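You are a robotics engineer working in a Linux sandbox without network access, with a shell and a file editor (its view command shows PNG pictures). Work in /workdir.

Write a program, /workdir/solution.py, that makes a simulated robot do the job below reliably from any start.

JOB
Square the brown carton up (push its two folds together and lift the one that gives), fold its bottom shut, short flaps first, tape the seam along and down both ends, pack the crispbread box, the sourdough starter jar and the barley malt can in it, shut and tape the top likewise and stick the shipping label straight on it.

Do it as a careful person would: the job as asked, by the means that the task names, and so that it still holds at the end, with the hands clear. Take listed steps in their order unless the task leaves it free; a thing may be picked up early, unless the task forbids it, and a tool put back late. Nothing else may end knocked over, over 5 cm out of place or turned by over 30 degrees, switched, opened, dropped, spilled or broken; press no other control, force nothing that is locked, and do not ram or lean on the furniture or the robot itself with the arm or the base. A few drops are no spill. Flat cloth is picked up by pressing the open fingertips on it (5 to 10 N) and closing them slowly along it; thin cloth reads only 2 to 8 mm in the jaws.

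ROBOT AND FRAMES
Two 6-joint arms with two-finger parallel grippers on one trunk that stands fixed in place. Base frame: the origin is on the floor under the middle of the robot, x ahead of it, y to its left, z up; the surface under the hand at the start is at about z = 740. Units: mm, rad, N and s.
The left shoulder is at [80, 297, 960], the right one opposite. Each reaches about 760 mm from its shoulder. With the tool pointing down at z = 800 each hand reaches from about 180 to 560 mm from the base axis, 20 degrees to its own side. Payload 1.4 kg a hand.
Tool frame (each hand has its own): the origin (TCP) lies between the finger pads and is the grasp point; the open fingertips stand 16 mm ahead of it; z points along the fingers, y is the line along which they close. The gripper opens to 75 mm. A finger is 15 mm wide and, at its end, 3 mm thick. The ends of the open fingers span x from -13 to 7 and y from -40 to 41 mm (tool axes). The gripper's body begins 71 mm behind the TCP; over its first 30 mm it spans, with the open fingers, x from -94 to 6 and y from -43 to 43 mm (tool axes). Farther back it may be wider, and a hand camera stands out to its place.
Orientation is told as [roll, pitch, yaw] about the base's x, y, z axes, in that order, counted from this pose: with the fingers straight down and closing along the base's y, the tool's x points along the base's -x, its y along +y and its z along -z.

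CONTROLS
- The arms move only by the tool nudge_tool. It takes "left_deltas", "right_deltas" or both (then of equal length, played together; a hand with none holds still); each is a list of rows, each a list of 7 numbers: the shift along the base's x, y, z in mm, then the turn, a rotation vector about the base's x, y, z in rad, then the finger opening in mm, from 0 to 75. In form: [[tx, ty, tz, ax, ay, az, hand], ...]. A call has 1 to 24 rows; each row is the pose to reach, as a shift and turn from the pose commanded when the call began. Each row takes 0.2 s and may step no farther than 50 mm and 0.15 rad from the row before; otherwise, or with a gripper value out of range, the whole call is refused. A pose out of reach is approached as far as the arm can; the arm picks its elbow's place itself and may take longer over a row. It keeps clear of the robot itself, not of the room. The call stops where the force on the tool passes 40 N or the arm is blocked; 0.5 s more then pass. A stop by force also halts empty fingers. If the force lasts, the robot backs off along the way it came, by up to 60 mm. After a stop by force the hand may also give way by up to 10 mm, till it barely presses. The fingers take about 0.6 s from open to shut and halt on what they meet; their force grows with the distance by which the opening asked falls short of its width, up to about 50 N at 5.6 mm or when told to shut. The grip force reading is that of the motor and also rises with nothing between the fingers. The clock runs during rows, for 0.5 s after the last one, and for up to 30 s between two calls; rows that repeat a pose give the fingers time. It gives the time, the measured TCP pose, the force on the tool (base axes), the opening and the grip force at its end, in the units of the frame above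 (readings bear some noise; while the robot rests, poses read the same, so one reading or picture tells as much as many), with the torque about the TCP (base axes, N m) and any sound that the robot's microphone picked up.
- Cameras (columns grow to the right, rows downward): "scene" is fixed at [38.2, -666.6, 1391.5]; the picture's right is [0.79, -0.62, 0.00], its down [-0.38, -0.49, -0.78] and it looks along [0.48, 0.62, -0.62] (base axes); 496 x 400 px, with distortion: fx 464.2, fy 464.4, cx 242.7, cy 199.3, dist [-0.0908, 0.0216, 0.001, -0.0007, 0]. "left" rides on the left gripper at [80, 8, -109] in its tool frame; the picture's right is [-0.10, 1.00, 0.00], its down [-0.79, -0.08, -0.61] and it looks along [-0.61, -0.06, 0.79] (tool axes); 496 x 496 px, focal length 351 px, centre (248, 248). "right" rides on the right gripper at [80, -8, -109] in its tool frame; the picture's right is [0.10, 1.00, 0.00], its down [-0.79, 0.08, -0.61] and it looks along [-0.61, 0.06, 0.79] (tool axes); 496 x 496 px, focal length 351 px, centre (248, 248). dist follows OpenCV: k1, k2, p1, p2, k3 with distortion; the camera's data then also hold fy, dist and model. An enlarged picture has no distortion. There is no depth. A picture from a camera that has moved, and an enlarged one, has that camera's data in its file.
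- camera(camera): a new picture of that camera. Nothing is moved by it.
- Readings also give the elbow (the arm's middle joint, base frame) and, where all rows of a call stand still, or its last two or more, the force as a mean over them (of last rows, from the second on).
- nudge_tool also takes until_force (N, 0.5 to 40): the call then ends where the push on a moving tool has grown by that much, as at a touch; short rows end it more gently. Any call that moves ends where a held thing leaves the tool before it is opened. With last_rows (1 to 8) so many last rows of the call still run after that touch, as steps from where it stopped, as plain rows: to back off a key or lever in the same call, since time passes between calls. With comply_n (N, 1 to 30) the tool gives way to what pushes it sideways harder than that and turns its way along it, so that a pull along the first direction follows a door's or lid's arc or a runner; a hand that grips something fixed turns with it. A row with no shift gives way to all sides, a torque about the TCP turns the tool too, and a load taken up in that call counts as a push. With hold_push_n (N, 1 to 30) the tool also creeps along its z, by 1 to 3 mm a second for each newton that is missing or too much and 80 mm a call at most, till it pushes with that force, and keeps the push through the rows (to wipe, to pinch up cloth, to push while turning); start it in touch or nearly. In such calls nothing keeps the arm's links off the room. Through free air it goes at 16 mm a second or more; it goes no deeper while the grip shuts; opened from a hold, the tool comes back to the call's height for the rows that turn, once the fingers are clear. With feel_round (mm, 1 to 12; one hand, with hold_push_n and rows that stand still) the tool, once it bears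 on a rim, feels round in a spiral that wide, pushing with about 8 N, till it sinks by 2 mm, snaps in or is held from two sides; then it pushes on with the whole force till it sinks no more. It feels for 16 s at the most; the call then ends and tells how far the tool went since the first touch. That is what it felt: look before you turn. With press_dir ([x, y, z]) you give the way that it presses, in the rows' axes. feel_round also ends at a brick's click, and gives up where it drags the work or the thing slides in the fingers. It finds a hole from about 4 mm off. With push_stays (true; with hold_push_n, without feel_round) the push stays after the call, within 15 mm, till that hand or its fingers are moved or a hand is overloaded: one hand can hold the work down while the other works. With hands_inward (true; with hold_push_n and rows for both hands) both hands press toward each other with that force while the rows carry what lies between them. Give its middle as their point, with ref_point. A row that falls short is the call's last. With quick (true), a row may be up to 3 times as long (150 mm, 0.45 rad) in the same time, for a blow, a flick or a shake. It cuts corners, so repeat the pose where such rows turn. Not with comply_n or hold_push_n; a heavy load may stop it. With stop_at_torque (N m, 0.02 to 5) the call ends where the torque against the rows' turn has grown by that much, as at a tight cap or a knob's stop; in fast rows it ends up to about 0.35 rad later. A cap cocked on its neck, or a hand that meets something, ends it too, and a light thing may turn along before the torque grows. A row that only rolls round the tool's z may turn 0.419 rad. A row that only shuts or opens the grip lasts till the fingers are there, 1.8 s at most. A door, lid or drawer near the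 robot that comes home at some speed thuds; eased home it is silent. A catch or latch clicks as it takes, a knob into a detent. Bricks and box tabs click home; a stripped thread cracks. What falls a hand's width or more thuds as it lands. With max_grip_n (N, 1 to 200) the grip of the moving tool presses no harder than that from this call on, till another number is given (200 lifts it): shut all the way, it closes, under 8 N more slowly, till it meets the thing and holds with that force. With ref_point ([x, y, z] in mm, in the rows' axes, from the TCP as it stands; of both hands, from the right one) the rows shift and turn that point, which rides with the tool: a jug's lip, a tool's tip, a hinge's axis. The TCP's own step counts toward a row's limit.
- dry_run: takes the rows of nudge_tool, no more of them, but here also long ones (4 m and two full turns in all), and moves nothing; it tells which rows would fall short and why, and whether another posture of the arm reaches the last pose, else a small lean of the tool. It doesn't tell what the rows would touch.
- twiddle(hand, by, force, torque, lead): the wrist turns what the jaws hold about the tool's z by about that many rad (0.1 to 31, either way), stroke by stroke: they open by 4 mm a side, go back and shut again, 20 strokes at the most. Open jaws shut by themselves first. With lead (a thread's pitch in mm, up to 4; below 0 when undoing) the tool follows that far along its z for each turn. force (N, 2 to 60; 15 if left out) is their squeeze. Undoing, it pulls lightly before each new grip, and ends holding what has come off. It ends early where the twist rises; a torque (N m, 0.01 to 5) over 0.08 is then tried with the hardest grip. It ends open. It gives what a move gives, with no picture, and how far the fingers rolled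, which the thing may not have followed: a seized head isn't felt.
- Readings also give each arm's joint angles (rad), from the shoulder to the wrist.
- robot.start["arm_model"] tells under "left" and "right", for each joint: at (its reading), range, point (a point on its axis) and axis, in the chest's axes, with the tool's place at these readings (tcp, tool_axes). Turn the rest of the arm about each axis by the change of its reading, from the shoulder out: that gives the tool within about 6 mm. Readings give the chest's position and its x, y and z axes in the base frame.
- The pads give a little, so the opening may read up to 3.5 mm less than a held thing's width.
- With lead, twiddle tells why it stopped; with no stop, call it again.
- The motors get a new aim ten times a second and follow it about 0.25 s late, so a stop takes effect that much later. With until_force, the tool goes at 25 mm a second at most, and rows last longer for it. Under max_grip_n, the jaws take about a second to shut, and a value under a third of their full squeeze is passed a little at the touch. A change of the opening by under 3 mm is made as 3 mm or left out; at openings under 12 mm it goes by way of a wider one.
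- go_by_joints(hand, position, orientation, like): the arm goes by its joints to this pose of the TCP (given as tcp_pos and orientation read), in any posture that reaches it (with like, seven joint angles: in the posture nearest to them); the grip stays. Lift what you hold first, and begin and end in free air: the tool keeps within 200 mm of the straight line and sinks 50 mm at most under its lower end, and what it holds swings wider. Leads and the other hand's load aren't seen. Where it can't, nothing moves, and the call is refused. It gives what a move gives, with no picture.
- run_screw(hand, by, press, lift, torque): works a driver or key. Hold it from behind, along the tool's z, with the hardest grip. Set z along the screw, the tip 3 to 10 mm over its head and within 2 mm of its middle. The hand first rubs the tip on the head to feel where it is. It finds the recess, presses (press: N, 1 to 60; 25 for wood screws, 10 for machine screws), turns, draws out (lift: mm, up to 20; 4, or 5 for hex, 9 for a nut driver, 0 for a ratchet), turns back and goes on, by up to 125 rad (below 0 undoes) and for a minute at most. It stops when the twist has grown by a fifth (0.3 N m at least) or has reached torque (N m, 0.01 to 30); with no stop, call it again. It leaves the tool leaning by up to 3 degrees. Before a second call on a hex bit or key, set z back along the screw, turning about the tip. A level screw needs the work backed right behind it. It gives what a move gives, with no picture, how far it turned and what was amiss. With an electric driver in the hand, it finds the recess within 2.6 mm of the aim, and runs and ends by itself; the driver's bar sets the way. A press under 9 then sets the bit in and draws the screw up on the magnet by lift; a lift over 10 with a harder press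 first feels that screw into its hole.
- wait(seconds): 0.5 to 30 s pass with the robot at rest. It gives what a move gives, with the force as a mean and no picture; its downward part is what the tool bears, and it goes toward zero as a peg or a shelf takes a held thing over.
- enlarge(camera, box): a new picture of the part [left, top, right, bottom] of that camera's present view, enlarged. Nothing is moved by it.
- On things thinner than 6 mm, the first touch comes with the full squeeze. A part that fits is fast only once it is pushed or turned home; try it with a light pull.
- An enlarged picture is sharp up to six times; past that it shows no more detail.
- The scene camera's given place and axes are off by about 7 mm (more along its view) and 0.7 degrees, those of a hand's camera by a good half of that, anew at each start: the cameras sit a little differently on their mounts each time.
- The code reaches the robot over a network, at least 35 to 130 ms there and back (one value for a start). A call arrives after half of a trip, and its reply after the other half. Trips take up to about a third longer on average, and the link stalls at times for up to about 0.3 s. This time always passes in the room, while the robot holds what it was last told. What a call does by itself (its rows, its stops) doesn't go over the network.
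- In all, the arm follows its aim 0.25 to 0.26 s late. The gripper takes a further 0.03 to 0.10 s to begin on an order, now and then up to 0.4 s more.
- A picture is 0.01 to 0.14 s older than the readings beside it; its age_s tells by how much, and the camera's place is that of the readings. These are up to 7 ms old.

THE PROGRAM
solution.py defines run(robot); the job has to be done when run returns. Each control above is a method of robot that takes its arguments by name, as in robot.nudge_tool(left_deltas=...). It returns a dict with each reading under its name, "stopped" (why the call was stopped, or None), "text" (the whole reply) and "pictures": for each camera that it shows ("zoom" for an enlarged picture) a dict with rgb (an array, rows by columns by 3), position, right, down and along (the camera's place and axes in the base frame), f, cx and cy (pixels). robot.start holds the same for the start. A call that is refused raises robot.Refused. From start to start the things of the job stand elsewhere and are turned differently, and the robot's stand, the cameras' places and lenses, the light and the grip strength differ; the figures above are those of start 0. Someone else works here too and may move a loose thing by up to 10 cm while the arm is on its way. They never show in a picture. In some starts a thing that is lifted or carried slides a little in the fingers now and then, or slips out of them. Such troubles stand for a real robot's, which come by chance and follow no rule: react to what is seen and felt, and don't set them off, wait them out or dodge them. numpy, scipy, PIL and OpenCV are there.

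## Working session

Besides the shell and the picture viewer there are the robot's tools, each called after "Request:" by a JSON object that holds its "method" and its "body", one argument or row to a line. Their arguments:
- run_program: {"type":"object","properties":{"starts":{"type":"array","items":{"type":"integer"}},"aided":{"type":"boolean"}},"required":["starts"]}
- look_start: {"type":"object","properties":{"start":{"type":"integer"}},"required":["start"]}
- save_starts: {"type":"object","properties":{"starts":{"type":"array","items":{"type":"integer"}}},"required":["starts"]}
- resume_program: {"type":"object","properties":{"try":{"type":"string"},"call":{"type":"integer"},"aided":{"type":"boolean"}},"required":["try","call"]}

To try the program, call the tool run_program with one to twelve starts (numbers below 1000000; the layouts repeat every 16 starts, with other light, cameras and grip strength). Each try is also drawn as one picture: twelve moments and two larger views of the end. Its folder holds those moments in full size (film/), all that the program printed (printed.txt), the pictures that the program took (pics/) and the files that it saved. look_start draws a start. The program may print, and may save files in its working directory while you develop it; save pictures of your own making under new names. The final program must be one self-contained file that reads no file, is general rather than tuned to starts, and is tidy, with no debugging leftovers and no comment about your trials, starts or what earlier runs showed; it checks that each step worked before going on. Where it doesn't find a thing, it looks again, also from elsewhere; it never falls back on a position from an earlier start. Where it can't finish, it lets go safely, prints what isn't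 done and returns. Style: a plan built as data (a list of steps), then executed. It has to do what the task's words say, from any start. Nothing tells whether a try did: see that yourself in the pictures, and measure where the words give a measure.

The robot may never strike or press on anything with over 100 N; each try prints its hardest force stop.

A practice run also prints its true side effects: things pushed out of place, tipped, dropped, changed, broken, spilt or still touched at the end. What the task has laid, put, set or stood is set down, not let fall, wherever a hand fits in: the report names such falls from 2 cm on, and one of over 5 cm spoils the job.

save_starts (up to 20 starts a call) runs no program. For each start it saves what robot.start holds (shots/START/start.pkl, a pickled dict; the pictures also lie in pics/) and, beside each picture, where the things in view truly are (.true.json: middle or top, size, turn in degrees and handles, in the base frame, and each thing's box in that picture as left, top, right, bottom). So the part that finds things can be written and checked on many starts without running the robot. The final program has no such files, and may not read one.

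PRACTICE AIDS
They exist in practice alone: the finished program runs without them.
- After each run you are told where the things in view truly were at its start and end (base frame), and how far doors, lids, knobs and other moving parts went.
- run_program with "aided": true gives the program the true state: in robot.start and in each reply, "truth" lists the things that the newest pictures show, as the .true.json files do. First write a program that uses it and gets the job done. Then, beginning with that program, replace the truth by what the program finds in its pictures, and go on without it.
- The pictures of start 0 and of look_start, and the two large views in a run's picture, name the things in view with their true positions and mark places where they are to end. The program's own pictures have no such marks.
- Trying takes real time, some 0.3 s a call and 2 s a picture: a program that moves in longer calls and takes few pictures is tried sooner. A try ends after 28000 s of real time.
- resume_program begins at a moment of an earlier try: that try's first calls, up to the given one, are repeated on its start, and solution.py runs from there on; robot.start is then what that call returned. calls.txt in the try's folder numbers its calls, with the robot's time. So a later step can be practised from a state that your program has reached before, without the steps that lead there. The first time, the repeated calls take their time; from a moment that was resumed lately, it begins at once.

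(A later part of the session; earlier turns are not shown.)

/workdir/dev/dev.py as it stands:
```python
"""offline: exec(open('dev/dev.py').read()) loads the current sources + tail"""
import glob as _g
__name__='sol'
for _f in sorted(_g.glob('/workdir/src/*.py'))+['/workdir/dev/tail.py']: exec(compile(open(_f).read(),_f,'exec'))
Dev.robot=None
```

```bash
cd /workdir; ls; ls src dev; wc -l src/*.py dev/*.py
```

```text
dev
pics
runs
shots
solution.py
src
start0
tmp
dev:
__pycache__
build
cal1.py
cal2.py
cal3.py
cal4.py
cal5.py
cal_4.pkl
cal_9.pkl
cam0.py
chk.py
dev.py
exp.py
hull.py
kin.py
l
lay.py
mock
mont.py
rig0.py
rig1.py
see
tail.py
v1.py

src:
10_geometry.py
20_arms.py
30_vision.py
40_things.py
50_bench.py
60_goods.py
70_carton.py
75_flaps.py
80_tape.py
90_plan.py
   241 src/10_geometry.py
   351 src/20_arms.py
   297 src/30_vision.py
   154 src/40_things.py
   212 src/50_bench.py
   117 src/60_goods.py
   205 src/70_carton.py
    94 src/75_flaps.py
    46 src/80_tape.py
    16 src/90_plan.py
    63 dev/cal1.py
    31 dev/cal2.py
    17 dev/cal3.py
    36 dev/cal4.py
    35 dev/cal5.py
    19 dev/cam0.py
    46 dev/chk.py
     5 dev/dev.py
     2 dev/exp.py
    21 dev/hull.py
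   115 dev/kin.py
    35 dev/lay.py
    28 dev/mont.py
   130 dev/rig0.py
   157 dev/rig1.py
   144 dev/tail.py
    26 dev/v1.py
  2643 total
```

```bash
cd /workdir; cat dev/tail.py; cat dev/exp.py; cat dev/build; cat dev/chk.py; cat dev/l
```

```text
# ================================================================ DEV ONLY
import pickle, sys, time, glob, os, traceback
np.set_printoptions(precision=1, suppress=True, linewidth=170)
sys.modules.setdefault(__name__, sys.modules.get(__name__) or type(sys)(__name__))
class Dev:
    n = 0; truth = {}; seen = set(); log = []; t0 = time.time(); arms = None
def f1(v): return '[' + ' '.join('%.1f' % x for x in np.ravel(v)) + ']'
def note(r):
    Dev.seen = set()
    for t in r.get('truth') or []:
        k = t['name'].replace('brown carton ', ''); Dev.truth[k] = t; Dev.seen.add(k)
_call = Arms.call
def call(self, control, **kw):
    Dev.arms = self
    r = _call(self, control, **kw); Dev.n += 1; note(r)
    for l in r['text'].split('\n'):
        if control not in ('camera', 'enlarge') and l.strip() and not l.startswith(('clock', 'left_', 'right_', 'chest', 'right joints allow', 'left joints allow', 'truth', 'stops so')): print(f'  [{Dev.n}] >>', l[:170])
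    return r
Arms.call = call
_rows = Arms.rows_for
def rows_for(self, steps):
    for h in HANDS:
        rooms = [joints_for(h, s[h].pose) for s in steps if h in s]
        if rooms and min(r for _, r in rooms) < 0.0: q, r = min(rooms, key=lambda a: a[1]); print(f'  !! {h} room {r:.2f} q', ' '.join('%.2f' % x for x in q))
    return _rows(self, steps)
Arms.rows_for = rows_for
class Pick(pickle.Pickler):
    def reducer_override(self, o):
        return NotImplemented
    def persistent_id(self, o):
        if isinstance(o, type) and o.__name__ in globals() and globals()[o.__name__] is o and o.__module__ == __name__: return o.__name__
        if Dev.arms is not None and o is Dev.arms.robot: return 'ROBOT'
class Unpick(pickle.Unpickler):
    def persistent_load(self, k): return Dev.robot if k == 'ROBOT' else globals()[k]
def dump(o, path):
    with open(path, 'wb') as f: Pick(f).dump(o)
def undump(path):
    return Unpick(open(path, 'rb')).load()
def view_state(self):
    d = dict(self.__dict__); d['maps'] = {}; d['rgb'] = np.round(self.rgb - 4).clip(0, 255).astype(np.uint8); return d
def view_set(self, d):
    self.__dict__.update(d); self.rgb = self.rgb.astype(np.float32) + 4
View.__getstate__ = view_state; View.__setstate__ = view_set
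def show(tag='', hands=HANDS):
    a = Dev.arms
    for h in hands:
        m = a.pose(h); g = a.aim(h)
        print(f"[{Dev.n}] {tag} {h[0]} tip={f1(m(TIP))} e={f1(m.p - g.p)} eR={f1(np.degrees(rotvec(m.R @ g.R.T)))} F={f1(a.force(h))} gap={a.opening(h)}")
def true_carton():
    t = Dev.truth; k = [k for k in ('back wall', 'left wall', 'right wall') if k in Dev.seen]
    if not k: return None
    ey = -unit(t[k[0]]['axis']); ex = None
    for f, sg in (('back bottom flap', 1), ('front bottom flap', -1), ('back top flap', -1), ('front top flap', 1)):
        if f in Dev.seen: ex = sg * unit(t[f]['axis'])
    if ex is None: return None
    ex = unit(ex - ey * (ex @ ey)); R = np.column_stack([ex, ey, np.cross(ex, ey)])
    a = t[k[0]]['now'] if k[0] != 'back wall' else 180 - t[k[0]]['now']
    off = {'back wall': vec(75 * cos(a), 0, 75 * sin(a) + 1.75), 'left wall': vec(-110 - 1.75 * sin(a), 0, 1.75 * cos(a)), 'right wall': vec(110 + 1.75 * sin(a), 0, -1.75 * cos(a))}[k[0]]
    return Pose(vec(*t[k[0]]['centre']) - R @ off, R), a
def box(tag=''):
    t = Dev.truth; T = true_carton()
    s = ' '.join(f"{''.join(w[0] for w in k.split())}={t[k]['now']:.0f}{'' if k in Dev.seen else '?'}" for k in sorted(t) if 'now' in t[k] and 'flap' in k and abs(t[k]['now']) > 3)
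    print(f"[{Dev.n}] {tag} true", (f"{f1(T[0].p)} ex{(T[0].R[:,0]*100).round().astype(int)} ey{(T[0].R[:,1]*100).round().astype(int)} yaw {T[0].yaw:.1f} fold {T[1]:.0f}" if T else '-'), s)
def true_of(name):
    for k, t in Dev.truth.items():
        if name in k and 'goal' not in k and 'centre' in t: return f"{t['centre']} y{t.get('yaw')} t{t.get('tilt')}{'' if k in Dev.seen else '(old)'}"
def draw(thing, views, errors):
    out = []
    for v in views:
        im = np.ascontiguousarray((v.rgb - 4).clip(0, 255).astype(np.uint8)); e = v.eye(errors)
        for th in (thing if isinstance(thing, list) else [thing]):
            o = Outline(v, e, th.parts(), 4.0)
            for p in o.uv:
                if 0 <= p[0] < im.shape[1] and 0 <= p[1] < im.shape[0]: cv2.circle(im, (int(p[0]), int(p[1])), 1, (0, 255, 0), -1)
        s = 496 / max(im.shape[:2]); im = cv2.resize(im, None, fx=s, fy=s); c = np.zeros((496, 496, 3), np.uint8); c[:im.shape[0], :im.shape[1]] = im[:496, :496]; out.append(c)
    return out
def sheet(ims, path='/workdir/tmp/a.png', cols=4, scale=1.0):
    cols = min(cols, len(ims)); ims = ims + [0 * ims[0]] * (-len(ims) % cols)
    W = np.vstack([np.hstack(ims[i:i + cols]) for i in range(0, len(ims), cols)])
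    cv2.imwrite(path, cv2.resize(W, None, fx=scale, fy=scale, interpolation=cv2.INTER_AREA)[:, :, ::-1])
def begin(robot):
    sys.stdout = open('log.txt', 'w', buffering=1); Dev.robot = robot; Dev.t0 = time.time(); note(robot.start)
Dev.split = False; Dev.sheets = True; Dev.mock = False
def truth_line(th):
    if th.name == 'carton':
        T = true_carton(); s = f"carton {f1(th.pose.p)} yaw {th.pose.yaw:.1f} fold {th.fold:.0f} flaps {th.flaps.round().astype(int).tolist()}"
        if T: s += f" | err {f1(th.pose.p - T[0].p)} {np.degrees(th.pose.gap_to(T[0])[1]):.1f}deg fold {T[1]:.0f} " + ' '.join(f"{''.join(w[0] for w in k.split()[:2])}={t['now']:.0f}{'' if k in Dev.seen else '?'}" for k, t in sorted(Dev.truth.items()) if 'now' in t and 'flap' in k and abs(t['now']) > 3)
        return s
    k = {'tape gun': 'red tape gun', 'label feeder': 'shipping label'}.get(th.name, th.name); t = Dev.truth.get(k)
    return f"{th.name} {f1(th.pose.p)} yaw {th.pose.yaw:.1f}" + (f" | err {f1(th.pose.p - t['centre'])} yaw {t.get('yaw')} tilt {t.get('tilt')}{'' if k in Dev.seen else ' (old)'}" if t else '')
_measure = Bench.measure
def measure(self, thing, views, *a, **k):
    r = _measure(self, thing, views, *a, **k)
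    print(f'[{Dev.n}] see', (truth_line(r) + f' m={r.match:.2f} moved {r.pose.gap_to(thing.pose)[0]:.0f}') if r else f'{thing.name} NOT FOUND; expected ' + truth_line(thing))
    if Dev.sheets: sheet(draw(r or thing, views, self.arms.errors), f'see{Dev.n:03d}.jpg', scale=0.8)
    return r
Bench.measure = measure
_lih = Bench.look_in_hand
def look_in_hand(self, hand, cameras):
    before = self.held[hand].pose; fit = self.eyes.fit; got = []
    def spy(thing, views, *a, **k): r = fit(thing, views, *a, **k); got.extend([r, thing, views]); return r
    self.eyes.fit = spy
    try: r = _lih(self, hand, cameras)
    finally: del self.eyes.fit
    w = r.moved(self.arms.pose(hand) * r.pose)
    print(f'[{Dev.n}] in {hand}', truth_line(w), 'my tilt %.1f' % np.degrees(np.arccos(w.pose.R[2, 2])), 'grip at', f1(r.pose.inv().p), 'change', f1(r.pose.p - before.p), f1(np.degrees(rotvec(r.pose.R @ before.R.T))), 'm=%.2f doubt %s' % (got[0].match, f1(got[0].doubt)) if got[0] else 'NOT FOUND', 'gap', self.arms.opening(hand))
    if Dev.sheets: sheet(draw(w, got[2], self.arms.errors), f'see{Dev.n:03d}.jpg', scale=0.8)
    return r
Bench.look_in_hand = look_in_hand
_run = Arms.run
def run_stages(self, *stages, **k):
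    contact = any(norm(w.force) > 0 for s in stages for w in s.values())
    if Dev.split and contact and len(stages) > 1:
        for s in stages: _run(self, s, **k); show('', list(s)); box()
    else:
        try: _run(self, *stages, **k)
        finally:
            if not Dev.mock and (contact or Dev.split or len(stages) < 4): show('', [h for h in HANDS if any(h in s for s in stages)])
Arms.run = run_stages
def refresh(bench):
    for proto in (GUN, FEEDER, *GOODS):
        for th in [*bench.things.values(), *bench.held.values(), *bench.packed.values()]:
            if th.name == proto.name: th.__dict__.update(proto.__dict__, pose=th.pose)
    for k, v in Bench(Dev.robot).__dict__.items(): bench.__dict__.setdefault(k, v)
def dev_plan(robot, resume=None, stop=99, plan=None):
    begin(robot); first = 0
    if resume:
        first = resume[1]; bench, Dev.n, Dev.truth = undump(glob.glob(f'/workdir/runs/{resume[0]}*/step{first}.pkl')[0]); Dev.arms = bench.arms
        refresh(bench)
    else: bench = Bench(robot); Dev.arms = bench.arms
    plan = plan or PLAN
    for k in range(first, min(stop, len(plan)) + 1):
        bench.arms.reply = {a: b for a, b in bench.arms.reply.items() if a != 'pictures'}
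        dump((bench, Dev.n, Dev.truth), f'step{k}.pkl')
        print(f"== step {k} after call {Dev.n} clock {bench.arms.reply['clock']} real {time.time() - Dev.t0:.0f}", plan[k][0] if k < len(plan) else 'END')
        if k == min(stop, len(plan)): break
        try: plan[k][1](bench, **plan[k][2])
        except Exception: print(traceback.format_exc()[-900:]); break
        if k == 0:
            print('edge', bench.edge, 'ends', f1(bench.ends))
            for th in bench.things.values(): print('  ', truth_line(th), 'm=%.2f' % th.match)
    return bench
def run(robot):
    dev_plan(robot, resume=('051_start4',8))
#!/usr/bin/env python3
"""build [final] : src/*.py (+ dev/tail.py + dev/exp.py) -> solution.py"""
import glob, sys
s=''.join(open(f).read() for f in sorted(glob.glob('/workdir/src/*.py')))
if 'final' not in sys.argv: s+=open('/workdir/dev/tail.py').read()+open('/workdir/dev/exp.py').read()
open('/workdir/solution.py','w').write(s); compile(s,'solution.py','exec'); print(s.count('\n'),'lines')
"""offline helpers: fake bench and stage checks"""
exec(open('/workdir/dev/dev.py').read())
class FakeRobot:
    start = pickle.load(open('/workdir/shots/4/start.pkl', 'rb'))
def fake(edge=300):
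    b = Bench(FakeRobot()); b.edge = edge; b.ends = (-450, 450); b.site = vec(450, 0, TABLE); return b
def upside(psi, x=450, y=0, flaps=None):
    c = Carton().posed(Pose((x, y, 866), turn(Z, psi) @ np.column_stack([X, -Z, Y])), 90)
    if flaps is not None: c.flaps[BOTTOM] = flaps
    return c
def upright(psi, x=450, y=0, flaps=None):
    c = Carton(); c.flaps[BOTTOM] = 90
    if flaps is not None: c.flaps[TOP] = flaps
    return c.posed(Pose((x, y, 794), turn(Z, psi) @ np.column_stack([X, Z, -Y])), 90)
def parts(b, hand, way, carton=None, other=None):
    q, room = joints_for(hand, way.pose); gap = way.gap if way.gap is not None else b.arms.gap[hand]
    on = b.arms.on_tool(hand, gap); m, r = arm_balls(hand, q, on); n = len(on)
    keep = np.ones(len(r), bool); keep[[0, 1, 6, 7]] = False
    c = min(off_block(m[keep], r[keep], *k) for k in carton.blocks()) if carton else 99
    room_b = min(off_block(m, r, *k) for k in b.blocks(['carton']))
    body = min(min(off_block(m[:n], r[:n], *k) for k in BODY), off_balls(m[:n], r[:n], m[n:n + 7], r[n:n + 7]))
    arm = 99 if other is None else off_balls(m, r, *arm_balls(OTHER[hand], joints_for(OTHER[hand], other.pose)[0], b.arms.on_tool(OTHER[hand], other.gap or 0)))
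    return room, c, room_b, body, arm, q
def check(b, stages, cartons=None):
    last = {}
    for i, s in enumerate(stages):
        last.update(s); c = cartons[i] if isinstance(cartons, list) else cartons; out = []
        for h, w in s.items():
            p = parts(b, h, w, c, last.get(OTHER[h])); out.append('%s %s room %.2f box %.0f env %.0f body %.0f arm %.0f' % (h[0], w.pose(TIP).round().astype(int), *p[:5]))
        print(i, ' | '.join(out))
def scores(b, hand, poses, carton, gap=0, blocks=None):
    """vectorised: room, box, env, body for many poses"""
    qr = [joints_for(hand, p) for p in poses]; q = np.array([a for a, _ in qr]); room = np.array([r for _, r in qr])
    on = b.arms.on_tool(hand, gap); m, r = arm_balls(hand, q, on); n = len(on)
    keep = np.ones(len(r), bool); keep[[0, 6]] = False
    box = np.min([off_block(m[:, keep], r[keep], *k) for k in carton.blocks()], 0) if carton else 99 + 0 * room
    env = np.min([off_block(m, r, *k) for k in b.blocks(['carton'])], 0)
    body = np.minimum(np.min([off_block(m[:, :n], r[:n], *k) for k in BODY], 0), off_balls(m[:, :n], r[:n], m[:, n:n + 7], r[n:n + 7]))
    return np.column_stack([room, box, env, body])
def best_axes(b, hand, stations, grid, gap=0, local=TIP, top=5, wb=3.0):
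    """stations: (point, rotation applied to R0, carton)"""
    Rs = [down(*g) for g in grid]; S = None
    for point, Q, c in stations:
        s = scores(b, hand, [placed(point, Q @ R, local) for R in Rs], c, gap); S = s if S is None else np.minimum(S, s)
    val = np.min([S[:, 0] * 100, S[:, 1] * wb + 10, S[:, 2], S[:, 3] - 10], 0)
    return [(round(val[i]), tuple(grid[i]), S[i].round(2).tolist()) for i in np.argsort(-val)[:top]]
#!/bin/bash
# l [run-prefix] : print logs
cd /workdir/runs; r=${1:-$(ls | tail -1 | cut -c1-3)}; for d in ${r}*; do echo "#### $d"; cat $d/log.txt | cut -c1-${W:-210}; done
```

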